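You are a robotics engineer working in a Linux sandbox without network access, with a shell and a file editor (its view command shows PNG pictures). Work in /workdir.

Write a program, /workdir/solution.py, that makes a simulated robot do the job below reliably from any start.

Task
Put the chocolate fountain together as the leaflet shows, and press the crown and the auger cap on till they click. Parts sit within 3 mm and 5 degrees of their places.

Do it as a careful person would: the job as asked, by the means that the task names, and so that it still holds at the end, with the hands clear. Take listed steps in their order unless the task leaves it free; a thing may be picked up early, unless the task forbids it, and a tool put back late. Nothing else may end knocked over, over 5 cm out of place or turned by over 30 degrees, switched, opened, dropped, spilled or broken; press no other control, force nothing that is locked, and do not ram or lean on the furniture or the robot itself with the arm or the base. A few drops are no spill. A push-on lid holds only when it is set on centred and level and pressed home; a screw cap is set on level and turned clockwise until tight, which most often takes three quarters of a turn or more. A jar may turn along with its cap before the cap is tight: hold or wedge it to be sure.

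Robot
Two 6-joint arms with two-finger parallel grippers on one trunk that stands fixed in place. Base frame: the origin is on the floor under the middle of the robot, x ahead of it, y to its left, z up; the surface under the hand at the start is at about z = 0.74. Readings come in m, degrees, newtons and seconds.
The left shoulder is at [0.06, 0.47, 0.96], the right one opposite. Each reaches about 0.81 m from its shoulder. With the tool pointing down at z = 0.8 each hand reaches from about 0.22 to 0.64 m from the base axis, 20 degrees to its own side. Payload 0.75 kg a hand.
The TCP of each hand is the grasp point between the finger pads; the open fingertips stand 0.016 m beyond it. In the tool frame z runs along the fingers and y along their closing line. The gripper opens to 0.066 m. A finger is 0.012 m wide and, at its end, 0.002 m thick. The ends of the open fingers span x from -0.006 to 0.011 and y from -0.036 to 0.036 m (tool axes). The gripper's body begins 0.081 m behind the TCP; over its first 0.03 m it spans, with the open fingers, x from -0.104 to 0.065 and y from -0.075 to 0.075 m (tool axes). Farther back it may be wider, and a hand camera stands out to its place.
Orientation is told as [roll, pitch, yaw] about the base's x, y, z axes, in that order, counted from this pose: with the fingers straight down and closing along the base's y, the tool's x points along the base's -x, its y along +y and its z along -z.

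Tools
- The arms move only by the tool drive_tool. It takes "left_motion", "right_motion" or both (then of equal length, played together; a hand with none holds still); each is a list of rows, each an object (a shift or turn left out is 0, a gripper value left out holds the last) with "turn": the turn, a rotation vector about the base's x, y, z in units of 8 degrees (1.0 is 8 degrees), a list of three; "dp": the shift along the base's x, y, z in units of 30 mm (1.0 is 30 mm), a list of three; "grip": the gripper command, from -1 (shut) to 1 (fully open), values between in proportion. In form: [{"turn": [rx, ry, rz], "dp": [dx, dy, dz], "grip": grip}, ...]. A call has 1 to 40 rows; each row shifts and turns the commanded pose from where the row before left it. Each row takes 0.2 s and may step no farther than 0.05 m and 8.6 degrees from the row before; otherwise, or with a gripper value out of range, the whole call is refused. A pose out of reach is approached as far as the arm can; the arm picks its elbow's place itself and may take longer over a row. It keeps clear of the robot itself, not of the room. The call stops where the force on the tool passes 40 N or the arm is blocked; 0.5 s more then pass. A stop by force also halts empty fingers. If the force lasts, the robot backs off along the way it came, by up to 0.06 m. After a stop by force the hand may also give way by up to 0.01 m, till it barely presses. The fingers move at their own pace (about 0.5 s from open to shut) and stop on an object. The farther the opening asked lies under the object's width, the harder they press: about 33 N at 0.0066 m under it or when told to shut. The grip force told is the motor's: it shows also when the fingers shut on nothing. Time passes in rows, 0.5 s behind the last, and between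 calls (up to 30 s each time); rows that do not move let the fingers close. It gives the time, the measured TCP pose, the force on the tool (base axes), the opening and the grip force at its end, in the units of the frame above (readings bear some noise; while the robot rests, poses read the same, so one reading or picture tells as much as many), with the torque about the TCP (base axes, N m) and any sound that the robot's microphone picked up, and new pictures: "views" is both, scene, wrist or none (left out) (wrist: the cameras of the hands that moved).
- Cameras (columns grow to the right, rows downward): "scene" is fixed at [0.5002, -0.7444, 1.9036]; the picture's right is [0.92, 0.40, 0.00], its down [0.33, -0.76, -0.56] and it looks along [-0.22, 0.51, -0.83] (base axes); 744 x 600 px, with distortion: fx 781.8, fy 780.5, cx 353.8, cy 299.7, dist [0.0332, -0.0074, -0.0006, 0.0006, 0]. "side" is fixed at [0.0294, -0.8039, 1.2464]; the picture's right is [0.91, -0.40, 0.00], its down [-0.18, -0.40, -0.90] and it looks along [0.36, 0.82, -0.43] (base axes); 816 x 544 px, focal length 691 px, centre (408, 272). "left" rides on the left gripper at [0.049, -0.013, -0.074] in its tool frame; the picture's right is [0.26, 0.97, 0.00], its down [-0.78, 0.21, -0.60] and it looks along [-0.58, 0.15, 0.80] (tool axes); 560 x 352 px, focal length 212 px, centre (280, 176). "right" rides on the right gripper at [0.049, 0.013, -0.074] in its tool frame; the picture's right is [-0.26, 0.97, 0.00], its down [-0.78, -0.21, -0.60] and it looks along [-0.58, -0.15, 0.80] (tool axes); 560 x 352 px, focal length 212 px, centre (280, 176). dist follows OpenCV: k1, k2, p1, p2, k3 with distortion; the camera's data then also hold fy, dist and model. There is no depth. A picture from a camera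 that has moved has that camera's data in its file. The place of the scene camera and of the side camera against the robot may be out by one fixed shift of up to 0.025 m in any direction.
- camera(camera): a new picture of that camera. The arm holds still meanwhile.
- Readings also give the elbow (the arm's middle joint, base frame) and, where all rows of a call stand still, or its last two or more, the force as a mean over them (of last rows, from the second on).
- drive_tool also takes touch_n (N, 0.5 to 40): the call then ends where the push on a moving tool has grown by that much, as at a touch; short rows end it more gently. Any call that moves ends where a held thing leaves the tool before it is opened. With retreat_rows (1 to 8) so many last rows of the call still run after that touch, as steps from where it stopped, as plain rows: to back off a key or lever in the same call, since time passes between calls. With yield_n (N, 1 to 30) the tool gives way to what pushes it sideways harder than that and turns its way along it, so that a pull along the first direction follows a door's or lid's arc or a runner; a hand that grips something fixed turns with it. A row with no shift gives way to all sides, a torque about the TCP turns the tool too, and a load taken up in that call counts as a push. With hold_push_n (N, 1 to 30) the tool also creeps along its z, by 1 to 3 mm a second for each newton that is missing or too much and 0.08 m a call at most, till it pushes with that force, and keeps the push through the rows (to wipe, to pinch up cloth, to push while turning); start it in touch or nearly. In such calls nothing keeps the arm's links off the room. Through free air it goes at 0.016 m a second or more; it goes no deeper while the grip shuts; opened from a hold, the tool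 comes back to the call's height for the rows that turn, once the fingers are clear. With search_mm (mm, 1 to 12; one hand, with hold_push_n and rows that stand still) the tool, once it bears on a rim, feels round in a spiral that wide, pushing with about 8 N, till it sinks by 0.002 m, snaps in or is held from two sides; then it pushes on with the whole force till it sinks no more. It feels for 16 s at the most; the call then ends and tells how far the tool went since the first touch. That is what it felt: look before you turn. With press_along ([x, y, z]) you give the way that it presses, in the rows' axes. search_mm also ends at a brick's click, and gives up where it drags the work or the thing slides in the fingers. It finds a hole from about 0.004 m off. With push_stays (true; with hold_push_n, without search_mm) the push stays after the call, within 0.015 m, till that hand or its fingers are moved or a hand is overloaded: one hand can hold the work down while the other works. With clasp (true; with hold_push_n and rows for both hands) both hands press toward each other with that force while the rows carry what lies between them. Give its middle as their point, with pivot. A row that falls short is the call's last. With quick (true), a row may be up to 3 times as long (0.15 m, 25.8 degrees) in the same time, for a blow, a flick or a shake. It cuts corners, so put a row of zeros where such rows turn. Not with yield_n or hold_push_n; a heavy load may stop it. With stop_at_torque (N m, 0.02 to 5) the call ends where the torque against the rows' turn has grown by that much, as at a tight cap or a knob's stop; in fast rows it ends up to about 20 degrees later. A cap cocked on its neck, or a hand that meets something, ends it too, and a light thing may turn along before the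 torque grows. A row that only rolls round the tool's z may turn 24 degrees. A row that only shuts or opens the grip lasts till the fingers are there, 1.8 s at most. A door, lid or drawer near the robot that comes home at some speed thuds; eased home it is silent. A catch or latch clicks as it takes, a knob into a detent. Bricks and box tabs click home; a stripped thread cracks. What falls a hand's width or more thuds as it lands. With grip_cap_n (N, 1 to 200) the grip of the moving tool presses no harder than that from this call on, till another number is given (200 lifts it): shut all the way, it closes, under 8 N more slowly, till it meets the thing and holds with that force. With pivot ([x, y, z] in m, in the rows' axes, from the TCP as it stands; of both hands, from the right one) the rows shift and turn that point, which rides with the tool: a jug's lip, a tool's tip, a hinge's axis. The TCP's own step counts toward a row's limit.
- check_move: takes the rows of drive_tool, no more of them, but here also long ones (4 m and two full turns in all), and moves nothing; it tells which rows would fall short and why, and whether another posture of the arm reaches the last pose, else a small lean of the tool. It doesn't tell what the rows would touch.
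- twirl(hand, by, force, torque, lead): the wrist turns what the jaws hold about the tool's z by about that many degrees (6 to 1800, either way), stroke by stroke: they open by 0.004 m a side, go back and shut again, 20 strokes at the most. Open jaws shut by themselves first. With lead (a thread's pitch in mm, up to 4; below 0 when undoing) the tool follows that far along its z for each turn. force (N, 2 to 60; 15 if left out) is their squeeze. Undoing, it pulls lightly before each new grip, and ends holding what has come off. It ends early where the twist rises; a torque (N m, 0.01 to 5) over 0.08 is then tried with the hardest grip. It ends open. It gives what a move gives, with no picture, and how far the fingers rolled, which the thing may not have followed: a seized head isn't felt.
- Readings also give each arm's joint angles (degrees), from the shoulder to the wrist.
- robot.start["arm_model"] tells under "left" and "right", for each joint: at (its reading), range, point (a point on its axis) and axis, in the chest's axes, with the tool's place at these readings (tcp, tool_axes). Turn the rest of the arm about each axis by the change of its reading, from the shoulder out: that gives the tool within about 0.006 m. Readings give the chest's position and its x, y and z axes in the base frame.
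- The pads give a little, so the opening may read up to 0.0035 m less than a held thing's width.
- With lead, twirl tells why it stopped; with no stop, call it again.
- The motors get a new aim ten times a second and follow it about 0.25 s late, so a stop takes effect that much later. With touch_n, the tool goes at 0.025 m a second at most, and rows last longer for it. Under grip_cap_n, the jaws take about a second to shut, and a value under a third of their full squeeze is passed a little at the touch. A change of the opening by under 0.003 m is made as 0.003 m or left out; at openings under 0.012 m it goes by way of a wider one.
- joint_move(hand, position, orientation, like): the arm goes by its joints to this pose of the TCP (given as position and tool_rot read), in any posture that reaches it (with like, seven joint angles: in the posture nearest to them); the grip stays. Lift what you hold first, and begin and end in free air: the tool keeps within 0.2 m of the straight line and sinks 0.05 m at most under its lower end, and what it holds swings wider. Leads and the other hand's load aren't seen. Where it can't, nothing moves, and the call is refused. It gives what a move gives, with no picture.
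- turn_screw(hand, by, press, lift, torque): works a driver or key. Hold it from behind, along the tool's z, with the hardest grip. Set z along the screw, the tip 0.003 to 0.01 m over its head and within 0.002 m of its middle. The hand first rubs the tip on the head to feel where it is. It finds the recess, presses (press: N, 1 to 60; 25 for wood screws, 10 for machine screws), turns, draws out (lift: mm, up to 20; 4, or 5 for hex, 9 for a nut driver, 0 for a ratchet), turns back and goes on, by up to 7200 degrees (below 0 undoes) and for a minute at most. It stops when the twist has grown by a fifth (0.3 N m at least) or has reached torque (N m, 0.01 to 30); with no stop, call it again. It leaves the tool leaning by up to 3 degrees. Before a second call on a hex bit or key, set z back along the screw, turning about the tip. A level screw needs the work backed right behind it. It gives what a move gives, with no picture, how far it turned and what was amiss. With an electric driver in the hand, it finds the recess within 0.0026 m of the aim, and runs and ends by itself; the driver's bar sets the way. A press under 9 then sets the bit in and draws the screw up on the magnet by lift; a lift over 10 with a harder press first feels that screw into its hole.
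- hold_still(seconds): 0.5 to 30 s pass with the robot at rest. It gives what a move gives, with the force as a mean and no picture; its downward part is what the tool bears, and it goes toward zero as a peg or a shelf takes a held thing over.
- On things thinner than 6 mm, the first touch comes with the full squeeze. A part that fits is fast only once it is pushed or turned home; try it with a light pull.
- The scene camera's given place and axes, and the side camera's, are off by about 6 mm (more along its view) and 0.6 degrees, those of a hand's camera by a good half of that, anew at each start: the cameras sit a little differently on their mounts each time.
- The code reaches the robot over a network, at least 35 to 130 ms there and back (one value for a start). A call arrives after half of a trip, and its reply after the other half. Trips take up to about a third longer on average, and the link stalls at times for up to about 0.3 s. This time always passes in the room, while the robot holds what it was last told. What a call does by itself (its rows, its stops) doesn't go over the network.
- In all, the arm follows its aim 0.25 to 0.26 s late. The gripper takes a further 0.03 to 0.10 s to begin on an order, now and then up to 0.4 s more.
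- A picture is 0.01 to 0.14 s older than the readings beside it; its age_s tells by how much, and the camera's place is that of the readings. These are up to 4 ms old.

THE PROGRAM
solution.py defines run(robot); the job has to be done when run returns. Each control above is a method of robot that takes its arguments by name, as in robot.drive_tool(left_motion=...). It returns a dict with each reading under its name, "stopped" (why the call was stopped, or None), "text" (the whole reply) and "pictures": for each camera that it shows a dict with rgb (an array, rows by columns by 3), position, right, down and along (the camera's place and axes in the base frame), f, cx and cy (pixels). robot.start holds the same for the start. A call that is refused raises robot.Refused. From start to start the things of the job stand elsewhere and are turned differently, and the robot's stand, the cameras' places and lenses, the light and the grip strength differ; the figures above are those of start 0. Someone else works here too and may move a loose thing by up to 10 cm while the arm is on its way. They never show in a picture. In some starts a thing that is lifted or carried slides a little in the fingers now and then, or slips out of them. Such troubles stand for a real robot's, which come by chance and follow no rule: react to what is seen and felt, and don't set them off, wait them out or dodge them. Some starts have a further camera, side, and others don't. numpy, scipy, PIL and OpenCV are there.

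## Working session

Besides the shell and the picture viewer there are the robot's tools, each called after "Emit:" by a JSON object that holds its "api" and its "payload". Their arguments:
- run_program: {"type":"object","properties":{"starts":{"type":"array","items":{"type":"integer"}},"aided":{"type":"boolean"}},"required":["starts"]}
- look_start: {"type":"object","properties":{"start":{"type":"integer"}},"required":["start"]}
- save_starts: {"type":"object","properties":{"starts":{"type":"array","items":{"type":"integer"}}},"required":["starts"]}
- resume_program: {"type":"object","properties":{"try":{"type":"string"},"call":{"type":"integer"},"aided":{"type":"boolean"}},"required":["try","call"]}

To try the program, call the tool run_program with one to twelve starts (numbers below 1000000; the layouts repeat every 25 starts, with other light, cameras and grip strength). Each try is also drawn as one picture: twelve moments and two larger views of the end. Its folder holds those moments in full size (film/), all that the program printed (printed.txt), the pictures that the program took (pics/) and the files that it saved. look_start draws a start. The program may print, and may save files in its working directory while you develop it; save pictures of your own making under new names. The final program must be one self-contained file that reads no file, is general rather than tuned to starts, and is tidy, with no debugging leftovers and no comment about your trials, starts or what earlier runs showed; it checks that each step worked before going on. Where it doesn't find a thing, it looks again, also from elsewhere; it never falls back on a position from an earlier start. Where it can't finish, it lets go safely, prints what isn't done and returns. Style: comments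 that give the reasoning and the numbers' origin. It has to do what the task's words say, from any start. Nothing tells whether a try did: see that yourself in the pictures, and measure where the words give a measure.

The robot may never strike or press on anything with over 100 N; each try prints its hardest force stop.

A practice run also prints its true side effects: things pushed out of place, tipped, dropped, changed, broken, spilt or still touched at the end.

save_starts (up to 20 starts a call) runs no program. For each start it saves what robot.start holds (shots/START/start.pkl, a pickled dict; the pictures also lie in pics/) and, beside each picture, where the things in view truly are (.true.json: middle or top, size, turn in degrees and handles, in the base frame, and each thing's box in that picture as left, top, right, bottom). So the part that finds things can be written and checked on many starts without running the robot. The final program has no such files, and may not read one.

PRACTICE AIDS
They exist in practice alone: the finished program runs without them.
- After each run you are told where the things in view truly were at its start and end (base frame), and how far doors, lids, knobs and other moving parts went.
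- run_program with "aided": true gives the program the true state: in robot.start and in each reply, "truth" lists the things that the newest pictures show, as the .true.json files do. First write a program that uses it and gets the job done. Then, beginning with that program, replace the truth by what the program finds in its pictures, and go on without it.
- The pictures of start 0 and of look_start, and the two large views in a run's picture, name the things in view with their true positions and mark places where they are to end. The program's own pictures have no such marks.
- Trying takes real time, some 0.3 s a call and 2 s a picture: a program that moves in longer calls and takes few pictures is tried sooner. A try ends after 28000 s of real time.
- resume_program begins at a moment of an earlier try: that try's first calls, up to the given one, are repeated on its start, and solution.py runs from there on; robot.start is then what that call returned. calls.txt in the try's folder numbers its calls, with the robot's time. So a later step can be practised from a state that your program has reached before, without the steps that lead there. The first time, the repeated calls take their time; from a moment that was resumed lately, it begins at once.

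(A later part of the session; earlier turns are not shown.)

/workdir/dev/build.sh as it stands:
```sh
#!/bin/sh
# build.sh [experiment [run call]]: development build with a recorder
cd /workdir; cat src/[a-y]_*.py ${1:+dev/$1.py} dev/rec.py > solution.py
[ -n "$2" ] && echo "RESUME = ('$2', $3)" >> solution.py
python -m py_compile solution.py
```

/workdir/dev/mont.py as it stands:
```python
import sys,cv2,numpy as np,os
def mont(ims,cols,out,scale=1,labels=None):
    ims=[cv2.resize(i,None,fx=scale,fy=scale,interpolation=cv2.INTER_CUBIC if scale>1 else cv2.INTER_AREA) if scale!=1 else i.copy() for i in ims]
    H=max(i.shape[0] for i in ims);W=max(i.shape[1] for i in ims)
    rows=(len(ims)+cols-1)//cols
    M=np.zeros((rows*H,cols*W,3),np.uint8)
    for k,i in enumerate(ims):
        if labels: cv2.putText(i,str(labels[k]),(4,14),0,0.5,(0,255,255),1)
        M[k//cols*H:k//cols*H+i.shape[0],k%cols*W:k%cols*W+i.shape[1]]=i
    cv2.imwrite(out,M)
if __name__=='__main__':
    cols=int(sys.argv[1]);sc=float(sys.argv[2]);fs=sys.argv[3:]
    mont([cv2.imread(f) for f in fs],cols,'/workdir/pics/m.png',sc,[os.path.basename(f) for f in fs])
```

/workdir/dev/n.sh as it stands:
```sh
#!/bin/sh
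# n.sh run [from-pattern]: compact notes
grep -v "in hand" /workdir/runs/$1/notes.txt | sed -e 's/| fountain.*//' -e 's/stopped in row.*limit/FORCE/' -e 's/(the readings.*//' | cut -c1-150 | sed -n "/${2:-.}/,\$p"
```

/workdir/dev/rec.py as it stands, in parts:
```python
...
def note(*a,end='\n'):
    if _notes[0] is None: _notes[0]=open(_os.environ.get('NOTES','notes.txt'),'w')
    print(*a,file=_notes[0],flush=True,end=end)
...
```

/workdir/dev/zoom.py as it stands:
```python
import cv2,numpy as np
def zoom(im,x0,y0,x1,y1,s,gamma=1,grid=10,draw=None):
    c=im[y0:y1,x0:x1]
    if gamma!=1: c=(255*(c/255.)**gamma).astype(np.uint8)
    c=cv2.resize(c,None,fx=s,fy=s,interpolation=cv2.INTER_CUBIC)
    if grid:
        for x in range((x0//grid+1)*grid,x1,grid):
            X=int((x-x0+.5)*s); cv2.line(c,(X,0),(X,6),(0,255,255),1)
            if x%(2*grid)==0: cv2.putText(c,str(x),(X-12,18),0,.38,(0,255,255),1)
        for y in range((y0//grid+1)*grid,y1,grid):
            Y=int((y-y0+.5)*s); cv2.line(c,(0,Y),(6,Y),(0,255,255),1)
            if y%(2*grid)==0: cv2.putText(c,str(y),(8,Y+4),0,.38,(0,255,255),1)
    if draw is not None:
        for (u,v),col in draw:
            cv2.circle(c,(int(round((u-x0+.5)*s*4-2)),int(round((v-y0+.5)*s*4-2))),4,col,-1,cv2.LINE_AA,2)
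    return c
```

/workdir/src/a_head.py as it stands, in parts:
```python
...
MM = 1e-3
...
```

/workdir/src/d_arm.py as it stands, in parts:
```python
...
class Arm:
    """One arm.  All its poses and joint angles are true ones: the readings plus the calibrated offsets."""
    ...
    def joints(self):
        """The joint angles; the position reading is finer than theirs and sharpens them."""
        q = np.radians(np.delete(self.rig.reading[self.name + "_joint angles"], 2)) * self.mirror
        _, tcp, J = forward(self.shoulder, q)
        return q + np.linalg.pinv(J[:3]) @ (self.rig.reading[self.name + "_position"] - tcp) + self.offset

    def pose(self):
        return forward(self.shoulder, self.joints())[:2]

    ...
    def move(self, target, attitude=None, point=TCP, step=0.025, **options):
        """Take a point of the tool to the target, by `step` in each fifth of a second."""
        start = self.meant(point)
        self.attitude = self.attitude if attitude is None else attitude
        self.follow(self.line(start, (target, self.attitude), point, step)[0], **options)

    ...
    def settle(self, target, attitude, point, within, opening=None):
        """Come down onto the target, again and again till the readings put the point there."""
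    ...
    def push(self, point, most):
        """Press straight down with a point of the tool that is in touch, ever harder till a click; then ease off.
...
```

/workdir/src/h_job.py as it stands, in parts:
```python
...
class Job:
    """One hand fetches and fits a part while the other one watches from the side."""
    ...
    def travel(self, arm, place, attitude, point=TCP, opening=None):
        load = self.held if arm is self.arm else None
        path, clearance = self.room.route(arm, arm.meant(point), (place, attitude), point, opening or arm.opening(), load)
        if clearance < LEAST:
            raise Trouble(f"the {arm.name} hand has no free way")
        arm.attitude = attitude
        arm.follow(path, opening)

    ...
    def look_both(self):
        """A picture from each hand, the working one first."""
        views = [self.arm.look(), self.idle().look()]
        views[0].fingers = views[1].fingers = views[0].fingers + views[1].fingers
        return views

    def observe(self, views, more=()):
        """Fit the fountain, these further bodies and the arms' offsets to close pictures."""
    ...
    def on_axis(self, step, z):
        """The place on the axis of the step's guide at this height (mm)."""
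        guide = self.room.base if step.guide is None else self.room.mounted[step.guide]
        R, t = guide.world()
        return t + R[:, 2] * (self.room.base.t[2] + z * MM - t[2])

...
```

```bash
cd /workdir && ls runs/019_start1 | head -50; sh dev/n.sh 019_start1 "crown" | head -150
```

```text
calls.txt
film
film.png
log.pkl
notes.txt
pics
printed.txt
solution.py
state_129.pkl
state_144.pkl
state_208.pkl
state_292.pkl
state_337.pkl
state_374.pkl
state_406.pkl
state_472.pkl
state_515.pkl
state_529.pkl
state_575.pkl
state_595.pkl
state_618.pkl
state_637.pkl
state_661.pkl
== [call 472] t=737 crown
  pick crown right 20.0 [40.0, 0.0, 0.0] room 35.1 at [501.1, -400.9, 740.0]
  hover moved [-0.2, -0.7, -0.3] 0.75/193
    settle z 20 x1 [-0.3, 0.9, -0.9]
  see  [-0.7, 1.5, 273.6] [0.5, 0.1] true [0.0, 1.0, 273.0] tilt 1 0.67/239 0.75/70 
    settle z 269 x1 [-0.7, -0.7, -1.5]
    settle z 258 x1 [0.1, -0.3, 0.9]
  see  [0.4, -0.4, 258.9] [-0.1, 0.2] true [0.0, -1.0, 258.0] tilt 0 0.65/237 0.75/69 
    settle z 257 x5 [-0.1, 1.0, -0.1]
    down z 246 [-0.1, 0.1, -1.0] F [0.8, 1.1, 3.5]
    down z 231 [2.2, 0.5, 3.5] F [0.7, 1.8, 7.2]
    down z 220 [5.2, 1.7, 13.5] F [2.6, 3.7, 13.7]
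  see  [4.2, 1.2, 233.9] [-1.5, -1.3] true [5.0, 1.0, 234.0] tilt 2 0.64/225 0.73/69 
    settle z 237 x4 [-0.5, -0.1, 0.4]
    down z 223 [0.5, 0.7, 2.4] F [0.7, 1.2, 5.0]
  released
  see  [0.3, -0.0, 225.4] [-0.1, 0.2] true [1.0, 0.0, 225.0] tilt 0 0.67/182 0.65/115 
-- press [call 515]
  see  
    settle z 243 x1 [0.4, -0.0, -0.9]
    down z 235 [2.1, 1.3, 5.8] F [3.4, 4.8, 9.0]
    push [-0.2, -0.1, -0.3] dq [-0.0, -0.2, 0.4, 0.1, -0.4, -0.1] F [6.0, -0.0, 14.0] 0
    push [-0.5, -0.2, -0.6] dq [-0.1, -0.2, 0.4, 0.3, -0.4, -0.3] F [4.0, 1.0, 16.0] 0
    push [-1.7, -0.0, -0.5] dq [-0.1, -0.3, 0.5, 0.2, -0.2, -0.3] F [-4.0, 1.0, 14.0] 0
    push [-1.0, -0.1, -0.7] dq [-0.0, -0.1, 0.2, -0.0, 0.1, -0.3] F [-10.0, 1.0, 16.0] 0
    push [-0.5, 0.1, -0.6] dq [0.0, 0.1, -0.2, 0.0, 0.4, -0.3] F [-7.0, 1.0, 21.0] 0
    push [0.1, 0.2, -1.0] dq [0.1, 0.2, -0.2, -0.1, 0.2, -0.2] F [-9.0, 1.0, 23.0] 0
  !! drive_tool None snap
    push [0.2, -0.0, -2.2] dq [0.0, 0.3, -0.2, -0.1, 0.2, -0.2] F [-13.0, 1.0, 27.0] 1
    push [1.3, 0.1, -1.3] dq [-0.1, 0.1, 0.2, 0.3, -0.6, -0.3] F [6.0, -0.0, 12.0] 1
== [call 529] t=823 cap
  pick cap right 12.0 [35.0, 0.0, 0.0] room 40.0 at [330.8, 114.3, 740.0]
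  hover moved [2.6, 1.8, -0.2] 0.84/48
    settle z 12 x1 [1.0, 0.2, -1.9]
  see  [1.3, -1.1, 279.5] [0.3, 0.0] true [-1.0, -3.0, 280.0] tilt 1 0.82/50 0.30/17 
    settle z 269 x2 [-0.5, 1.3, -2.8]
  see  [-0.4, 1.2, 266.7] [0.1, 0.3] true [-3.0, -1.0, 267.0] tilt 1 0.80/50 0.31/18 
    settle z 268 x2 [-0.6, -0.1, 0.8]
    down z 257 [2.3, 1.3, 6.7] F [2.9, 2.9, 8.4]
  see  [1.8, 0.9, 263.3] [-0.7, -0.9] true [-1.0, -1.0, 264.0] tilt 2 0.81/50 0.37/18 
    settle z 268 x2 [-0.3, -0.1, -1.0]
    down z 257 [1.6, 1.9, 6.1] F [2.2, 2.1, 8.0]
  see  [1.7, 2.0, 263.4] [-0.6, -0.4] true [-1.0, 0.0, 264.0] tilt 1 0.81/50 0.37/18 
    settle z 268 x1 [0.7, 0.1, 0.2]
    down z 257 [2.0, 1.0, 6.7] F [2.3, 1.6, 7.6]
  see  [1.4, 1.5, 263.6] [-0.3, -0.5] true [-1.0, -1.0, 264.0] tilt 1 0.79/50 0.37/18 
    settle z 268 x2 [-0.6, 0.2, -0.6]
    down z 257 [2.3, 1.9, 6.5] F [2.2, 2.7, 9.0]
  see  [2.7, 1.4, 263.4] [-0.3, -0.4] true [1.0, 0.0, 264.0] tilt 1 0.78/50 0.42/18 
    settle z 268 x2 [0.6, 0.0, 0.4]
    down z 257 [2.5, 2.0, 6.6] F [2.5, 4.2, 9.0]
  see  [2.1, 1.6, 263.2] [-0.4, -0.7] true [1.0, -1.0, 264.0] tilt 2 0.76/50 0.41/18 
    settle z 268 x1 [0.3, 0.0, -1.1]
    down z 257 [1.4, -0.1, 1.6] F [1.0, 1.2, 2.7]
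    down z 248 [1.5, 0.5, 4.3] F [1.5, 1.6, 5.1]
  released
  see  [-0.5, -0.5, 255.1] [-0.1, -1.0] true [0.0, 0.0, 253.0] tilt 0 0.88/53 0.78/31 
-- press [call 575]
  see  
    settle z 277 x1 [-0.1, -0.6, -0.2]
    down z 269 [1.4, 0.8, 6.4] F [4.2, 5.0, 8.2]
    push [0.0, -0.2, -0.2] dq [-0.1, -0.0, 0.1, 0.1, -0.1, -0.1] F [6.0, 1.0, 11.0] 1
    push [0.4, -0.9, -0.8] dq [-0.1, 0.0, 0.1, -0.1, -0.2, -0.1] F [1.0, -1.0, 12.0] 1
    push [0.0, -0.5, -1.7] dq [-0.1, 0.1, 0.2, 0.1, -0.1, -0.1] F [-1.0, 1.0, 15.0] 1
    push [-0.5, -0.5, -2.4] dq [-0.1, 0.2, -0.0, 0.1, 0.2, -0.1] F [-9.0, 1.0, 15.0] 1
    push [0.5, -1.0, -2.6] dq [-0.0, 0.4, -0.2, -0.2, 0.1, 0.1] F [-9.0, 0.0, 18.0] 1
    push [1.8, -0.1, -2.6] dq [0.1, 0.4, -0.2, -0.4, -0.2, 0.5] F [1.0, -1.0, 28.0] 1
    push [1.6, 0.3, -2.8] dq [0.1, 0.4, -0.2, -0.2, -0.2, 0.4] F [3.0, -1.0, 33.0] 1
    push [0.6, 0.5, -2.9] dq [0.1, 0.4, -0.2, -0.1, 0.1, 0.5] F [-0.0, -0.0, 35.0] 1
  !! drive_tool FORCE at 40 N 
  TROUBLE the right arm was stopped (FORCE at 40 N 
-- recover [call 589]
== [call 595] t=912 cap
-- press [call 595]
  see  
    settle z 277 x3 [0.4, -0.6, -0.6]
    down z 269 [2.3, 1.5, 4.6] F [6.2, 5.7, 12.0]
    push [-0.3, 0.0, -0.4] dq [0.0, -0.1, 0.3, 0.0, -0.2, 0.0] F [7.0, 0.0, 14.0] 1
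    push [-1.1, -0.3, -0.6] dq [-0.0, -0.1, 0.2, 0.0, 0.1, 0.0] F [-6.0, 1.0, 11.0] 1
    push [-0.8, -0.4, -0.8] dq [-0.0, -0.0, 0.1, 0.0, 0.1, 0.0] F [-1.0, -0.0, 16.0] 1
    push [-0.9, -0.9, -1.0] dq [-0.1, 0.0, 0.0, 0.0, 0.3, 0.0] F [-8.0, 0.0, 16.0] 1
    push [0.1, -1.3, -1.1] dq [-0.0, 0.1, -0.1, -0.3, 0.1, 0.2] F [-10.0, -1.0, 17.0] 1
    push [0.2, -1.0, -1.2] dq [-0.0, 0.2, -0.1, -0.3, 0.1, 0.4] F [-5.0, -0.0, 24.0] 1
    push [-0.0, -0.6, -1.6] dq [-0.1, 0.2, -0.1, 0.1, 0.2, 0.1] F [-10.0, -0.0, 24.0] 1
    push [0.8, -0.5, -1.7] dq [-0.1, 0.3, -0.2, 0.1, 0.1, 0.4] F [0.0, 0.0, 34.0] 1
  !! drive_tool FORCE at 40 N 
  TROUBLE the right arm was stopped (FORCE at 40 N 
-- recover [call 612]
== [call 618] t=940 cap
-- press [call 618]
  see  
    settle z 277 x1 [1.0, 0.2, -0.2]
    down z 269 [2.2, 2.0, 5.7] F [3.3, 4.7, 10.8]
    push [-0.8, -0.4, -0.2] dq [-0.1, -0.1, 0.1, 0.1, 0.1, 0.0] F [-5.0, 0.0, 11.0] 1
    push [-0.3, -0.6, -0.5] dq [-0.1, 0.2, -0.4, 0.1, 0.5, 0.0] F [-7.0, -0.0, 12.0] 1
    push [0.8, -1.2, -0.4] dq [-0.1, 0.2, -0.3, -0.1, 0.1, 0.0] F [7.0, -0.0, 22.0] 1
    push [1.6, -1.1, -0.6] dq [-0.1, 0.2, -0.2, -0.1, -0.2, 0.0] F [7.0, -1.0, 27.0] 1
    push [2.2, -1.1, -1.0] dq [-0.1, 0.3, -0.2, -0.1, -0.4, 0.0] F [12.0, 1.0, 32.0] 1
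    push [2.2, -0.8, -1.2] dq [-0.1, 0.3, -0.1, -0.1, -0.4, 0.0] F [5.0, -0.0, 35.0] 1
  !! drive_tool FORCE at 41 N 
  TROUBLE the right arm was stopped (FORCE at 41 N 
-- recover [call 631]
== [call 637] t=962 cap
-- press [call 637]
  see  
    settle z 277 x3 [-0.7, -0.3, -1.6]
    down z 269 [1.9, 2.4, 5.5] F [6.3, 7.0, 11.8]
    push [1.6, 0.2, -0.7] dq [-0.0, -0.1, 0.5, 0.1, -1.0, -0.1] F [7.0, 1.0, 15.0] 1
    push [-0.5, -0.2, -0.9] dq [-0.0, -0.2, 0.4, 0.0, -0.3, -0.1] F [-6.0, -0.0, 12.0] 1
    push [-0.7, 0.3, -0.8] dq [-0.0, 0.1, -0.0, 0.2, 0.2, -0.2] F [-5.0, -0.0, 14.0] 1
    push [-0.6, 0.5, -1.0] dq [-0.0, 0.2, -0.2, 0.2, 0.4, -0.2] F [-10.0, 1.0, 17.0] 1
    push [-0.0, 0.2, -1.3] dq [-0.0, 0.2, -0.1, 0.1, 0.2, -0.1] F [0.0, 0.0, 23.0] 1
    push [0.4, 0.1, -1.6] dq [0.0, 0.2, -0.1, 0.0, 0.0, -0.1] F [1.0, 0.0, 27.0] 1
    push [0.8, 0.2, -1.7] dq [0.0, 0.2, -0.1, 0.0, -0.1, -0.2] F [-4.0, 1.0, 29.0] 1
    push [1.1, 0.1, -1.9] dq [0.0, 0.3, -0.1, 0.0, -0.2, -0.3] F [-5.0, 0.0, 33.0] 1
    push [1.1, 0.1, -2.2] dq [0.1, 0.3, -0.1, -0.2, -0.2, 0.0] F [-1.0, 0.0, 40.0] 1
  !! drive_tool FORCE at 43 N 
  TROUBLE the right arm was stopped (FORCE at 43 N 
-- recover [call 655]
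== [call 661] t=991 cap
-- press [call 661]
  see  
    settle z 277 x1 [-0.2, -0.4, 0.1]
    down z 269 [2.1, 1.8, 5.2] F [6.3, 6.2, 10.8]
    push [-0.1, 0.2, -0.5] dq [-0.1, -0.0, 0.1, 0.4, -0.1, -0.2] F [6.0, 0.0, 12.0] 1
    push [-0.8, -0.2, -0.8] dq [0.0, -0.1, 0.2, -0.1, -0.0, 0.0] F [-6.0, -0.0, 11.0] 1
    push [-0.7, -0.2, -0.9] dq [-0.1, -0.0, 0.2, 0.1, 0.0, 0.0] F [0.0, -0.0, 16.0] 1
    push [-0.1, -0.1, -1.2] dq [-0.1, 0.2, -0.2, 0.1, 0.3, 0.0] F [-8.0, -1.0, 16.0] 1
    push [1.0, -0.6, -1.3] dq [-0.0, 0.3, -0.2, -0.1, -0.0, 0.0] F [3.0, -0.0, 24.0] 1
    push [0.6, -0.5, -1.6] dq [-0.0, 0.3, -0.2, -0.1, 0.1, 0.1] F [-6.0, -0.0, 25.0] 1
    push [2.0, 0.2, -1.7] dq [0.1, 0.3, -0.0, -0.2, -0.5, 0.2] F [5.0, -0.0, 33.0] 1
    push [1.7, 0.5, -1.9] dq [0.1, 0.3, -0.0, -0.1, -0.4, 0.2] F [5.0, 1.0, 38.0] 1
  !! drive_tool FORCE at 45 N 
  TROUBLE the right arm was stopped (FORCE at 45 N 
```

```bash
cd /workdir && cat dev/play.py dev/vis.py dev/ed.py; cat runs/019_start1/printed.txt | head -30
```

```text
"""offline replay of the present build against a logged try: play(run, call) -> job, with FITS collected"""
import sys,glob,pickle,json,os
sys.path.insert(0,'/workdir/dev')
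os.environ.setdefault('NOTES','/tmp/notes.txt')
exec(compile(open(os.environ.get('SOL','/workdir/solution.py')).read(),'solution.py','exec'))
from zoom import zoom
from mont import mont
np.set_printoptions(suppress=True,linewidth=200)
def bgr(v): return (v.rgb[:,:,::-1]*255).astype(np.uint8)
def overlay(fit,view,s=3,box=None,gamma=.8,bodies=None,pad=12):
    d=[];P=[]
    for m in fit.matches:
        if m['view'] is view and (bodies is None or m['body'] in bodies):
            ok=m['clear']*np.exp(-(m.get('rest',m['offset'])/.8)**2); px=m['pixels']
            d+=[(p,(0,255,0) if o>.5 else (0,255,255) if o>.15 else (0,0,255)) for p,o in zip(px,ok)]; P.append(px)
    if box is None:
        if not P: return bgr(view)
        P=np.vstack(P); box=np.r_[np.maximum(P.min(0)-pad,0),np.minimum(P.max(0)+pad,view.size)].astype(int)
    if s>20: s=min(8,s/max(box[2]-box[0],box[3]-box[1]))
    return zoom(bgr(view),*box,s,gamma,0,d)
def unpack(r):
    r=dict(r)
    if r.get('pictures'): r['pictures']={k:dict(p,rgb=cv2.imdecode(p['rgb'],1)) for k,p in r['pictures'].items()}
    return r
class Done(BaseException): pass
def rundir(name): return sorted(glob.glob(f'/workdir/runs/{name}*' if '_' not in name else f'/workdir/runs/{name}'))[-1]
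def log(name): return pickle.load(open(rundir(name)+'/log.pkl','rb'))
class Tape:
    Refused=RuntimeError
    def __init__(s,name,call=0,last=1e9):
        s.dir=rundir(name); s.L=log(name); first=min([int(f.split('_')[-1][:-4]) for f in glob.glob(s.dir+'/state_*.pkl')]+[1e9]) if 'RESUME = (' in open(s.dir+'/solution.py').read() else 0
        s.first=first; s.i=call-first; s.start=unpack(s.L[0][2]); s.last=last-first
    def __getattr__(s,n):
        def f(**k):
            if s.i+1>=len(s.L) or s.i>=s.last: raise Done
            if n!='camera':
                if s.L[s.i+1][0]=='camera': return {'stopped':None,'text':'',**{a:b for l in s.L[max(0,s.i-3):s.i+1] for a,b in l[2].items() if a!='pictures'}}
                s.i+=1; return unpack(s.L[s.i][2])
            r={}
            while True:
                s.i+=1
                if s.i>=len(s.L): raise Done
                r.update(s.L[s.i][2])
                if s.L[s.i][0]=='camera' and s.L[s.i][1]==k: return unpack(r)
        return f
FITS=[]; _init=Fit.__init__
def _hook(self,*a,**k):
    _init(self,*a,**k); FITS.append(self)
    if 'TAPE' in globals(): self.call=TAPE.i+TAPE.first
Fit.__init__=_hook
def play(name,call=0,last=1e9,prep=None):
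    global TAPE; TAPE=t=Tape(name,call,last); job=None
    try:
        job=load_state(f'{t.dir}/state_{call}.pkl',t) if call else Job(t)
        if prep: prep(job)
        job.work()
    except (Done,SystemExit): pass
    return job
def show(fits,cols=2,s=760,out='/workdir/pics/m.png',**k):
    mont([overlay(f,v,s,**k) for f in fits for v in f.views],cols,out,1,[f'{getattr(f,"call","")} {getattr(getattr(v,"arm",0),"name","")} {sup(f,None,v)}' for f in fits for v in f.views])
import sys,glob,pickle,json,os
sys.path.insert(0,'/workdir/dev')
for f in sorted(glob.glob('/workdir/src/[a-y]_*.py')): exec(compile(open(f).read(),f,'exec'))
import explib as X
from zoom import zoom
from mont import mont
np.set_printoptions(suppress=True,linewidth=200)
def shot(s): return pickle.load(open(f'/workdir/shots/{s}/start.pkl','rb'))
def truth(s):
    th={}
    for p in glob.glob(f'/workdir/shots/{s}/pics/*.true.json'):
        for t in json.load(open(p))['things']: th[(t['name'],tuple(t['centre']))]=t
    return list(th.values())
def bgr(v): return (v.rgb[:,:,::-1]*255).astype(np.uint8)
def overlay(fit,view,s=3,box=None,gamma=.8,bodies=None,pad=12):
    d=[];P=[]
    for m in fit.matches:
        if m['view'] is view and (bodies is None or m['body'] in bodies):
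            ok=m['clear']*np.exp(-(m.get('rest',m['offset'])/.8)**2)
            px=m['pixels']
            d+=[(p,(0,255,0) if o>.5 else (0,255,255) if o>.15 else (0,0,255)) for p,o in zip(px,ok)]; P.append(px)
    if box is None:
        if not P: return np.zeros((10,10,3),np.uint8)
        P=np.vstack(P); box=np.r_[np.maximum(P.min(0)-pad,0),np.minimum(P.max(0)+pad,view.size)].astype(int)
    if s>20: s=min(8,s/max(box[2]-box[0],box[3]-box[1]))
    return zoom(bgr(view),*box,s,gamma,0,d)
def nominal_mount(h):
    s=X.SG[h]; t=np.array([.0485,s*.013,-.0743]); z=unit(np.array([-.577,-s*.153,.802])); x=np.array([-s*.256,.967,0]); x=unit(x-z*(x@z))
    return np.c_[x,np.cross(z,x),z],t
def schur(fit,shape_jac,P,width=.7,reach=1.5):
    """normal equations of extra parameters with the fit's poses eliminated"""
    fit.match(reach)
    J=np.vstack([fit.jacobian(m) for m in fit.matches]); S=np.vstack([shape_jac(m) for m in fit.matches])
    o=np.concatenate([m['offset'] for m in fit.matches]); w=np.concatenate([m['clear'] for m in fit.matches])/(1+(o/width)**2)**2
    prior=block_diag(*[f.weight for f in fit.free]); pull=-prior@np.concatenate([f.offset() for f in fit.free])
    A=prior+J.T@(w[:,None]*J); B=J.T@(w[:,None]*S); Ai=np.linalg.inv(A)
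    for m in fit.matches: m['rest']=m['offset']
    return S.T@(w[:,None]*S)-B.T@Ai@B, S.T@(w*o)-B.T@Ai@(pull+J.T@(w*o))
def calib_mount(st,h):
    tool=Frame(); m=Frame(*nominal_mount(h),parent=tool,spread=[.0035]*3+[.004]*3); v=View(st['pictures'][h],m); w=st[h+'_grip_width']
    both=Frame(parent=tool,shape=Block(FINGER_BLADE,np.vstack([(FINGER_LINES+[0,w*500,0])*[1,k,1] for k in (-1,1)])))
    sh,sc=best_shift([v],both,[],lattice(([1,0,0],.011,.001),([0,1,0],.011,.001),([0,0,1],.009,.003)),2.0); m.t=m.t-sh
    Fit([v],[both],reaches=(6,4,3,2,1.5)); return m.R,m.t
class Run:
    def __init__(s,name):
        s.L=pickle.load(open(glob.glob(f'/workdir/runs/{name}*/log.pkl')[0],'rb')); s.m={h:calib_mount(s.L[0][2],h) for h in SIDE}
        s.truth=s.L[0][2].get('truth')
        s.pics=[(i,h) for i,l in enumerate(s.L) for h in SIDE if h in l[2].get('pictures',{})]
    def view(s,i,h,spread=[.01]*3+[.08]*3):
        r=s.L[i][2]; tool=Frame(X.rpy2R(r[h+'_tool_rot']),r[h+'_position'],spread=spread)
        v=View(r['pictures'][h],Frame(*s.m[h],parent=tool)); v.tool=tool; v.fingers=fingers(tool,r[h+'_grip_width']); v.r=r
        return v
NAME={'fountain base':'base','auger bearing':'bearing','fountain auger':'auger','fountain tower':'tower','tier spacer':'spacer','fountain crown':'crown','auger cap':'cap'}
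def unpack(r):
    r=dict(r)
    if r.get('pictures'): r['pictures']={k:dict(p,rgb=cv2.imdecode(p['rgb'],1)) for k,p in r['pictures'].items()}
    return r
class Replay:
    """stands in for the robot: returns the logged replies"""
    Refused=RuntimeError
    def __init__(s,name):
        s.dir=sorted(glob.glob(f'/workdir/runs/{name}'))[-1]; s.L=pickle.load(open(s.dir+'/log.pkl','rb')); s.start=unpack(s.L[0][2]); s.i=0; s.n=int(s.dir.split('start')[1])
    def __getattr__(s,n):
        def f(**k):
            s.i+=1
            if s.i>=len(s.L) or s.L[s.i][0]!=n: raise StopIteration(f'replay diverged at {s.i}: {n}')
            return unpack(s.L[s.i][2])
        return f
def logged_views(rp,rig,first=0,last=9999):
    V=[]
    for i,(n,k,r) in enumerate(rp.L):
        if i>last: break
        if n=='camera' and i>=first and k['camera'] in SIDE:
            rp.i=i-1; V.append(rig.arms[k['camera']=='right'].look()); V[-1].i=i
        else: rig.reading.update({a:b for a,b in r.items() if a!='pictures'})
    return V
def true_parts(n): return [(NAME.get(t['name'],t['name']),np.array(t['centre'][:2])) for t in truth(n%25) if NAME.get(t['name'],t['name']) in SHAPES]
def sub(path, old, new):
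    path='/workdir/src/'+path if '/' not in path else path
    s=open(path).read(); assert s.count(old)==1,(path,old,s.count(old)); open(path,'w').write(s.replace(old,new))
def between(path, first, last, new):
    path='/workdir/src/'+path if '/' not in path else path
    s=open(path).read(); assert s.count(first)==1,(first,s.count(first)); a=s.index(first); b=s.index(last,a+1) if last else len(s); open(path,'w').write(s[:a]+new+s[b:])
Step 4: no hand can get at the large tier.
Step 4: the large tier is not where it was.
Step 10: the right arm was stopped (stopped in row 1 (right hand): the force on the tool passed its limit at 40 N (the readings are from after the stop); the commanded pose is now the measured one).
Step 10: the right arm was stopped (stopped in row 1 (right hand): the force on the tool passed its limit at 40 N (the readings are from after the stop); the commanded pose is now the measured one).
Step 10: the right arm was stopped (stopped in row 1 (right hand): the force on the tool passed its limit at 41 N (the readings are from after the stop); the commanded pose is now the measured one).
Step 10: the right arm was stopped (stopped in row 1 (right hand): the force on the tool passed its limit at 43 N (the readings are from after the stop); the commanded pose is now the measured one).
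Step 10: the right arm was stopped (stopped in row 1 (right hand): the force on the tool passed its limit at 45 N (the readings are from after the stop); the commanded pose is now the measured one).
```

```bash
cd /workdir && cat > /tmp/a.py <<'E'
import pickle,numpy as np
L=pickle.load(open('runs/019_start1/log.pkl','rb'))
for i,(n,k,r) in enumerate(L):
    c=i+129
    if 560<=c<=600 or c>675:
        t=[ (x['name'],x['centre'],x.get('tilt'),{a:b for a,b in x.items() if a not in('name','centre','tilt','size','box','yaw')}) for x in r.get('truth',[]) if x['name'] in('auger cap',)]
        print(c,n,r.get('heard'),r.get('right_position'),r.get('right_grip_width'),r.get('right_force'),t)
print(L[-1][2]['text'])
print(L[528-129-1][2]['text'])
E
python /tmp/a.py | cut -c1-260
```

```text
560 drive_tool None [0.4576, -0.0604, 1.0321] 0.0155 [-0.3, -0.6, 2.6] [('auger cap', [0.457, -0.062, 1.018], 1, {'foot_top_z': [1.008, 1.028]})]
561 drive_tool None [0.4605, -0.059, 1.0282] 0.0155 [2.2, 2.7, 9.0] [('auger cap', [0.459, -0.061, 1.014], 1, {'foot_top_z': [1.004, 1.024]})]
562 camera None None None None [('auger cap', [0.46, -0.061, 1.014], 1, {'foot_top_z': [1.004, 1.024]})]
563 camera None None None None [('auger cap', [0.46, -0.06, 1.014], 1, {'foot_top_z': [1.004, 1.024]})]
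564 drive_tool None [0.4577, -0.0597, 1.0303] 0.0155 [-3.5, -2.8, -0.5] [('auger cap', [0.457, -0.062, 1.016], 1, {'foot_top_z': [1.006, 1.026]})]
565 drive_tool None [0.4585, -0.06, 1.0332] 0.0155 [0.6, 2.7, 2.5] [('auger cap', [0.458, -0.062, 1.019], 1, {'foot_top_z': [1.009, 1.029]})]
566 drive_tool None [0.4603, -0.0586, 1.0284] 0.0155 [2.5, 4.2, 9.0] [('auger cap', [0.459, -0.06, 1.014], 1, {'foot_top_z': [1.004, 1.024]})]
567 camera None None None None [('auger cap', [0.46, -0.06, 1.014], 2, {'foot_top_z': [1.004, 1.024]})]
568 camera None None None None [('auger cap', [0.46, -0.061, 1.014], 2, {'foot_top_z': [1.004, 1.024]})]
569 drive_tool None [0.4581, -0.0594, 1.032] 0.0155 [-3.6, -2.1, -0.5] [('auger cap', [0.457, -0.061, 1.017], 1, {'foot_top_z': [1.007, 1.028]})]
570 drive_tool None [0.4594, -0.0597, 1.0238] 0.0155 [1.0, 1.2, 2.7] [('auger cap', [0.458, -0.061, 1.009], 1, {'foot_top_z': [0.999, 1.02]})]
571 drive_tool None [0.4599, -0.0596, 1.0175] 0.0155 [1.5, 1.6, 5.1] [('auger cap', [0.459, -0.061, 1.003], 1, {'foot_top_z': [0.993, 1.013]})]
572 drive_tool None [0.4601, -0.0606, 1.0144] 0.0355 [1.2, 0.5, 3.3] [('auger cap', [0.459, -0.06, 1.003], 0, {'foot_top_z': [0.993, 1.013]})]
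573 drive_tool None [0.4408, -0.0789, 1.0516] 0.0355 [6.9, 6.6, 0.1] [('auger cap', [0.459, -0.06, 1.003], 0, {'foot_top_z': [0.993, 1.013]})]
574 camera None None None None [('auger cap', [0.459, -0.06, 1.003], 0, {'foot_top_z': [0.993, 1.013]})]
575 camera None None None None [('auger cap', [0.459, -0.06, 1.003], 0, {'foot_top_z': [0.993, 1.013]})]
576 drive_tool None [0.4623, -0.0551, 1.0492] 0.0196 [10.3, 10.7, 3.8] [('auger cap', [0.459, -0.06, 1.003], 0, {'foot_top_z': [0.993, 1.013]})]
577 camera None None None None [('auger cap', [0.459, -0.06, 1.003], 0, {'foot_top_z': [0.993, 1.013]})]
578 camera None None None None [('auger cap', [0.459, -0.06, 1.003], 0, {'foot_top_z': [0.993, 1.013]})]
579 drive_tool None [0.4605, -0.0565, 1.0375] 0.0 [-1.5, -0.5, 2.4] [('auger cap', [0.459, -0.06, 1.003], 0, {'foot_top_z': [0.993, 1.013]})]
580 drive_tool None [0.4619, -0.0552, 1.0362] 0.0 [4.2, 5.0, 8.2] [('auger cap', [0.46, -0.059, 1.003], 1, {'foot_top_z': [0.993, 1.013]})]
581 drive_tool None [0.4621, -0.0554, 1.036] 0.0 [3.5, 4.3, 11.2] [('auger cap', [0.461, -0.059, 1.003], 1, {'foot_top_z': [0.993, 1.013]})]
582 drive_tool None [0.4628, -0.0556, 1.0354] 0.0 [1.0, -0.1, 12.2] [('auger cap', [0.461, -0.06, 1.003], 4, {'foot_top_z': [0.992, 1.014]})]
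583 drive_tool None [0.4623, -0.0555, 1.0345] 0.0 [-1.3, -0.1, 15.4] [('auger cap', [0.46, -0.059, 1.002], 7, {'foot_top_z': [0.991, 1.014]})]
584 drive_tool None [0.462, -0.0558, 1.0338] 0.0 [-6.9, -6.0, 15.1] [('auger cap', [0.459, -0.06, 1.001], 7, {'foot_top_z': [0.99, 1.013]})]
585 drive_tool None [0.463, -0.0554, 1.0335] 0.0 [-6.7, -6.7, 17.8] [('auger cap', [0.46, -0.059, 1.001], 7, {'foot_top_z': [0.99, 1.013]})]
586 drive_tool None [0.4632, -0.054, 1.0335] 0.0 [1.1, -0.1, 27.9] [('auger cap', [0.46, -0.058, 1.001], 7, {'foot_top_z': [0.99, 1.013]})]
587 drive_tool None [0.4628, -0.0538, 1.0334] 0.0 [3.0, 1.6, 32.8] [('auger cap', [0.46, -0.058, 1.001], 7, {'foot_top_z': [0.99, 1.013]})]
588 drive_tool None [0.4621, -0.0544, 1.0332] 0.0 [-0.1, -0.3, 35.2] [('auger cap', [0.459, -0.059, 1.001], 7, {'foot_top_z': [0.99, 1.013]})]
589 drive_tool None [0.4632, -0.0538, 1.0344] 0.0004 [1.4, 0.6, 1.8] [('auger cap', [0.46, -0.06, 1.001], 8, {'foot_top_z': [0.99, 1.013]})]
590 drive_tool None [0.4632, -0.0538, 1.0345] 0.0 [2.2, 0.7, 2.3] [('auger cap', [0.46, -0.06, 1.002], 8, {'foot_top_z': [0.99, 1.013]})]
591 joint_move None [0.4632, -0.0538, 1.0345] 0.0 [1.3, 1.5, 2.3] [('auger cap', [0.46, -0.06, 1.002], 8, {'foot_top_z': [0.99, 1.013]})]
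592 drive_tool None [0.4627, -0.0543, 1.0343] 0.0181 [-2.6, -1.9, -1.4] [('auger cap', [0.459, -0.059, 1.001], 0, {'foot_top_z': [0.991, 1.011]})]
593 drive_tool None [0.4539, -0.0646, 1.0785] 0.0181 [5.0, 5.5, -1.0] [('auger cap', [0.459, -0.059, 1.001], 0, {'foot_top_z': [0.991, 1.011]})]
594 drive_tool None [0.4536, -0.0648, 1.0797] 0.0181 [6.0, 5.9, 0.1] [('auger cap', [0.459, -0.059, 1.001], 0, {'foot_top_z': [0.991, 1.011]})]
595 joint_move None [0.4104, -0.1083, 1.0853] 0.0181 [8.0, 7.3, 3.9] [('auger cap', [0.459, -0.059, 1.001], 0, {'foot_top_z': [0.991, 1.011]})]
596 drive_tool None [0.4601, -0.0552, 1.0465] 0.0211 [10.3, 9.8, 3.4] [('auger cap', [0.459, -0.059, 1.001], 0, {'foot_top_z': [0.991, 1.011]})]
597 drive_tool None [0.4596, -0.0554, 1.0471] 0.0211 [9.5, 8.9, 2.5] [('auger cap', [0.459, -0.059, 1.001], 0, {'foot_top_z': [0.991, 1.011]})]
598 camera None None None None [('auger cap', [0.459, -0.059, 1.001], 0, {'foot_top_z': [0.991, 1.011]})]
599 camera None None None None [('auger cap', [0.459, -0.059, 1.001], 0, {'foot_top_z': [0.991, 1.011]})]
600 drive_tool None [0.4581, -0.0543, 1.0358] 0.0 [1.6, 1.2, 3.5] [('auger cap', [0.459, -0.059, 1.001], 0, {'foot_top_z': [0.991, 1.011]})]
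676 drive_tool None [0.4642, -0.054, 1.0336] 0.0004 [1.5, 0.8, 2.9] [('auger cap', [0.459, -0.06, 1.001], 10, {'foot_top_z': [0.989, 1.013]})]
677 drive_tool None [0.4641, -0.0538, 1.034] 0.0 [0.4, 0.6, 1.5] [('auger cap', [0.459, -0.059, 1.001], 9, {'foot_top_z': [0.99, 1.013]})]
678 drive_tool None [0.2758, -0.3994, 1.0802] 0.0659 [5.0, 0.9, 1.5] [('auger cap', [0.459, -0.06, 1.001], 0, {'foot_top_z': [0.991, 1.011]})]
time_s: 1019.6
left_position: [0.2664, 0.4103, 1.0632]
left_tool_rot: [-2.9, 3.3, -14.2]
left_force: [4.0, -0.7, 1.8]
left_mean force: [3.41, -1.24, 2.18]
left_ft_torque: [0.07, 0.13, 0.02]
left_grip_width: 0.0636
left_grasp_force: 0.0
left_joint angles: [13.5, -25.2, 0.0, 114.1, 2.8, 94.4, -0.5]
left_elbow: [-0.0119, 0.487, 1.2569]
right_position: [0.2758, -0.3994, 1.0802]
right_tool_rot: [3.1, -2.7, 10.3]
right_force: [5.0, 0.9, 1.5]
right_mean force: [4.45, 1.28, 2.44]
right_ft_torque: [0.05, -0.19, -0.01]
right_grip_width: 0.0659
right_grasp_force: 0.1
right_joint angles: [15.5, -26.8, 0.0, 112.0, 2.9, 91.8, 5.3]
right_elbow: [-0.0189, -0.4921, 1.2548]
right joints allow a turn about the tool's z of: [170.0, -180.0]
chest position: [0.0001, -0.0002, 0.96]
chest axes: [[1.0, 0.0, 0.0], [0.0, 1.0, 0.0], [0.0, 0.0, 1.0]]
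stops so far: 5, the hardest at 45 N
time_s: 819.7
left_position: [0.3914, 0.0448, 1.0693]
left_tool_rot: [-2.9, -47.7, -49.4]
left_force: [-1.0, 0.5, -0.5]
left_ft_torque: [-0.01, 0.0, -0.03]
left_grip_width: 0.0636
left_grasp_force: 0.0
left_joint angles: [51.6, 6.9, 0.0, 92.2, 2.5, 33.3, -0.7]
left_elbow: [0.1189, 0.3959, 1.2512]
right_position: [0.4625, -0.0554, 1.0001]
right_tool_rot: [5.6, -26.9, 38.2]
right_force: [-10.0, -9.0, 26.6]
right_ft_torque: [-0.15, -0.19, -0.03]
right_grip_width: 0.0196
right_grasp_force: 0.0
right_joint angles: [44.9, 26.5, 0.0, 68.2, 3.0, 58.1, 4.4]
right_elbow: [0.192, -0.3379, 1.202]
right joints allow a turn about the tool's z of: [170.0, -180.0]
chest position: [-0.0003, -0.0002, 0.96]
chest axes: [[1.0, 0.0, 0.0005], [0.0, 1.0, 0.0], [-0.0005, 0.0, 1.0]]
heard: snap
```

View /workdir/runs/019_start1/film.png

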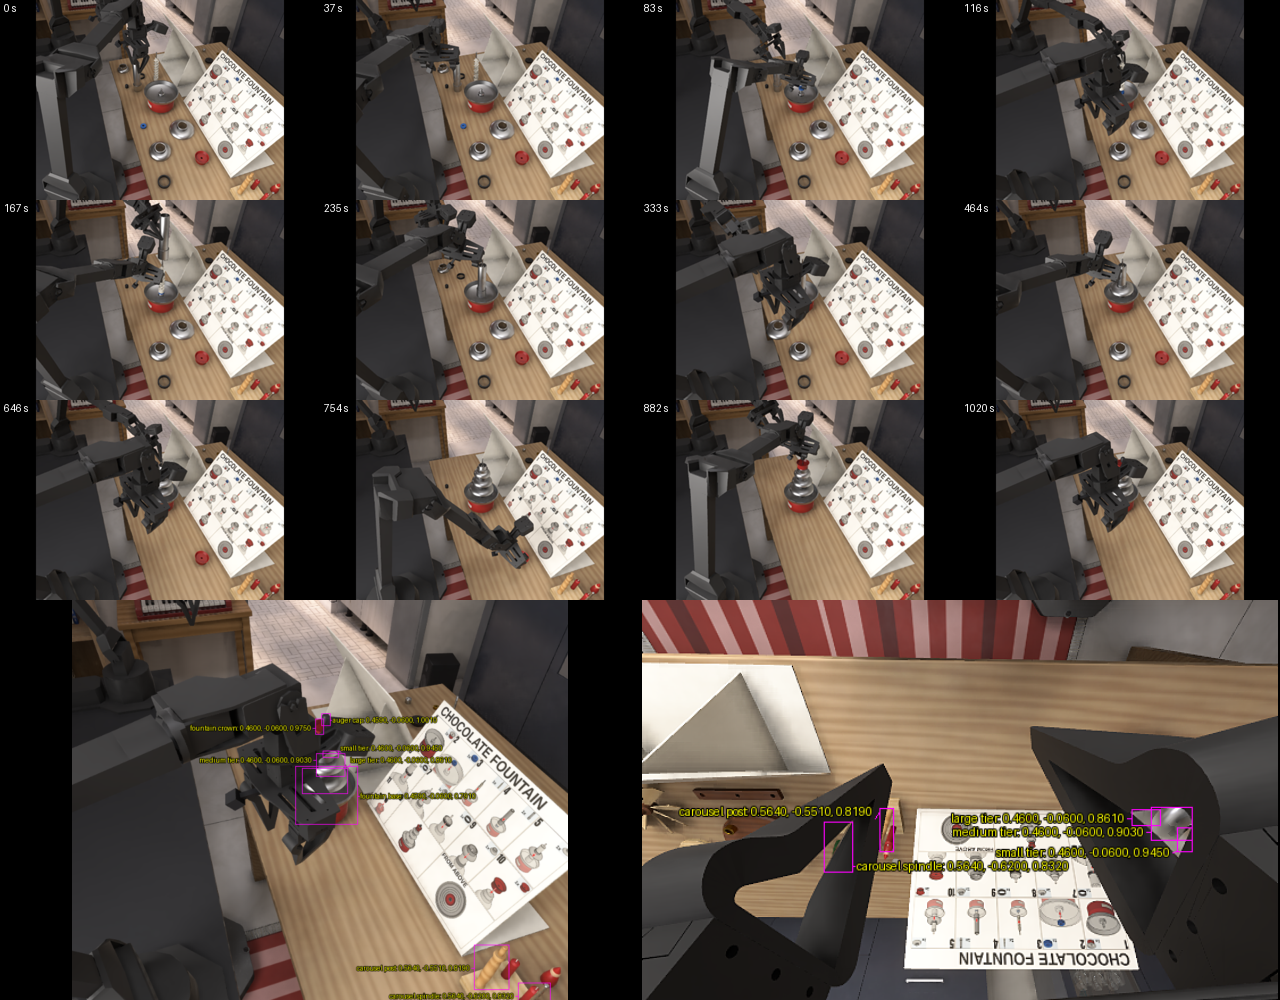

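```bash
cd /workdir && cat > /tmp/a.py <<'E'
import pickle,numpy as np
L=pickle.load(open('runs/019_start1/log.pkl','rb'))
for i,(n,k,r) in enumerate(L):
    c=i+129
    if 515<=c<=530:
        t=[ (x['centre'],x.get('tilt'),x.get('foot_top_z')) for x in r.get('truth',[]) if x['name'] in('fountain crown',)]
        print(c,n,r.get('heard'),r.get('right_force'),t)
E
python /tmp/a.py | cut -c1-200
cat > dev/e8.py <<'E'

FLANK = np.array([11.5, 0, 5]) * MM
def _cap(s): return [(t['centre'], t.get('tilt')) for t in s.rig.reading.get('truth', []) if t['name'] == 'auger cap']
def _press(self, step):
    arm = self.arm; top = step.seat + 20
    att = np.radians([100., 0, 0])
    self.travel(arm, self.on_axis(step, top + 25), att, FLANK, 4 * MM)
    note('joints', np.degrees(arm.joints()).round(1))
    self.observe(self.look_both())
    for tilt in (94, 97, 100, 103, 106, 100):
        att = np.radians([tilt, 0., 0])
        arm.settle(self.on_axis(step, top + 4), att, FLANK, MM)
        arm.move(self.on_axis(step, top - 6), point=FLANK, step=0.004, free=False)
        self.look_both()
        R, t = arm.pose()
        note('tilt', tilt, np.degrees(np.arccos(-R[2, 2])).round(1), _cap(self))
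    _d = Arm.drive
    def d(s, *a, **k):
        _d(s, *a, **k); note('       ', np.degrees(np.arccos(-s.pose()[0][2, 2])).round(1), _cap(self))
    Arm.drive = d
    arm.push(FLANK, 36)
    Arm.drive = _d
    self.look_both()
    arm.move(self.on_axis(step, top + 25), point=FLANK, step=0.012)
    note(_cap(self))
    raise SystemExit
Job.press = _press
E
sh dev/build.sh e8 019_start1 575
```

```text
515 camera None None [([0.46, -0.06, 0.976], 0, [0.965, 0.987])]
516 drive_tool None [-9.5, -8.8, -4.0] [([0.46, -0.06, 0.976], 0, [0.965, 0.987])]
517 camera None None [([0.46, -0.06, 0.976], 0, [0.965, 0.987])]
518 camera None None [([0.46, -0.06, 0.976], 0, [0.965, 0.987])]
519 drive_tool None [0.2, 0.3, 2.3] [([0.46, -0.06, 0.976], 0, [0.965, 0.987])]
520 drive_tool None [3.4, 4.8, 9.0] [([0.461, -0.059, 0.976], 1, [0.965, 0.988])]
521 drive_tool None [4.4, 4.3, 14.0] [([0.461, -0.059, 0.976], 0, [0.965, 0.987])]
522 drive_tool None [2.4, 3.5, 16.3] [([0.46, -0.059, 0.976], 0, [0.965, 0.987])]
523 drive_tool None [-3.6, -2.7, 13.9] [([0.46, -0.06, 0.976], 0, [0.965, 0.987])]
524 drive_tool None [-7.8, -6.8, 15.8] [([0.46, -0.059, 0.976], 0, [0.965, 0.987])]
525 drive_tool None [-5.3, -4.4, 20.9] [([0.46, -0.059, 0.976], 0, [0.965, 0.987])]
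526 drive_tool None [-7.0, -5.4, 23.3] [([0.461, -0.059, 0.976], 1, [0.964, 0.987])]
527 drive_tool snap [-10.0, -9.0, 26.6] [([0.461, -0.059, 0.975], 0, [0.964, 0.986])]
528 drive_tool None [4.4, 4.0, 12.1] [([0.462, -0.058, 0.975], 1, [0.964, 0.987])]
529 drive_tool None [-0.8, 1.7, -3.9] [([0.46, -0.06, 0.975], 0, [0.964, 0.986])]
530 drive_tool None [0.5, 1.8, -3.0] [([0.46, -0.06, 0.975], 0, [0.964, 0.986])]
```

Emit:
{"api": "resume_program", "payload": {"try": "019_start1", "call": 575, "aided": true}}

```text
start 1: the program ran to its end; ended at 1169 s after 258 calls; force stops 5, the hardest at 40 N; side effects: cf tip is still touched; picture: runs/020_start1/film.png
truly, at the start (base frame, m): fountain base middle [0.459, -0.06, 0.791], turned -92.0 degrees; auger bearing middle [0.338, -0.167, 0.744], turned 102.0 degrees; fountain auger middle [0.5, 0.133, 0.829], turned -60.0 degrees; fountain tower middle [0.38, 0.084, 0.824], turned 166.0 degrees; large tier middle [0.495, -0.235, 0.755], turned -90.0 degrees; tier spacer middle [0.426, 0.183, 0.746], turned 27.0 degrees; medium tier middle [0.367, -0.309, 0.755], turned 68.0 degrees; tier spacer middle [0.338, -0.433, 0.746], turned -22.0 degrees; small tier middle [0.346, 0.279, 0.755], turned -115.0 degrees; fountain crown middle [0.506, -0.394, 0.751], turned -172.0 degrees; auger cap middle [0.329, 0.118, 0.75], turned -90.0 degrees; leaflet middle [0.669, -0.285, 0.873], turned -90.0 degrees
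truly, at the end (base frame, m): fountain base middle [0.459, -0.06, 0.791], turned -92.0 degrees; fountain auger middle [0.461, -0.059, 0.915], turned -76.0 degrees; fountain tower middle [0.46, -0.06, 0.89], turned 169.0 degrees; large tier middle [0.46, -0.06, 0.861], turned -46.0 degrees; tier spacer middle [0.461, -0.059, 0.924], turned -17.0 degrees; medium tier middle [0.461, -0.059, 0.903], turned 86.0 degrees; tier spacer middle [0.461, -0.059, 0.882], turned 17.0 degrees; small tier middle [0.461, -0.06, 0.945], turned -129.0 degrees; fountain crown middle [0.461, -0.059, 0.975], turned -135.0 degrees; auger cap middle [0.461, -0.059, 1.001], turned -127.0 degrees; leaflet middle [0.669, -0.285, 0.873], turned -90.0 degrees; leaflet middle [0.676, 0.165, 0.873], turned 90.0 degrees
Step 10: the right arm was stopped (stopped in row 1 (right hand): the force on the tool passed its limit at 40 N (the readings are from after the stop); the commanded pose is now the measured one).
Step 10: the right arm was stopped (stopped in row 1 (right hand): the force on the tool passed its limit at 40 N (the readings are from after the stop); the commanded pose is now the measured one).
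Step 10: the right arm was stopped (stopped in row 1 (right hand): the force on the tool passed its limit at 40 N (the readings are from after the stop); the commanded pose is now the measured one).
Step 10: the right arm was stopped (stopped in row 1 (right hand): the force on the tool passed its limit at 40 N (the readings are from after the stop); the commanded pose is now the measured one).
Step 10: the right arm was stopped (stopped in row 1 (right hand): the force on the tool passed its limit at 40 N (the readings are from after the stop); the commanded pose is now the measured one).
Traceback (most recent call last):
  File "solution.py", line 1772, in run
    r.first = RESUME[1]; load_state('/workdir/runs/%s/state_%d.pkl' % RESUME, r).work()
                         ~~~~~~~~~~~~~~~~~~~~~~~~~~~~~~~~~~~~~~~~~~~~~~~~~~~~~~~~~~~~^^
  File "solution.py", line 1693, in work
    self.park(arm)
    ~~~~~~~~~^^^^^
  File "solution.py", line 1346, in park
    self.travel(arm, arm.around(*PARKED), LEVEL, opening=WIDEST)
    ~~~~~~~~~~~^^^^^^^^^^^^^^^^^^^^^^^^^^^^^^^^^^^^^^^^^^^^^^^^^
  File "solution.py", line 1340, in travel
    raise Trouble(f"the {arm.name} hand has no free way")
<run_path>.Trouble: the left hand has no free way
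```

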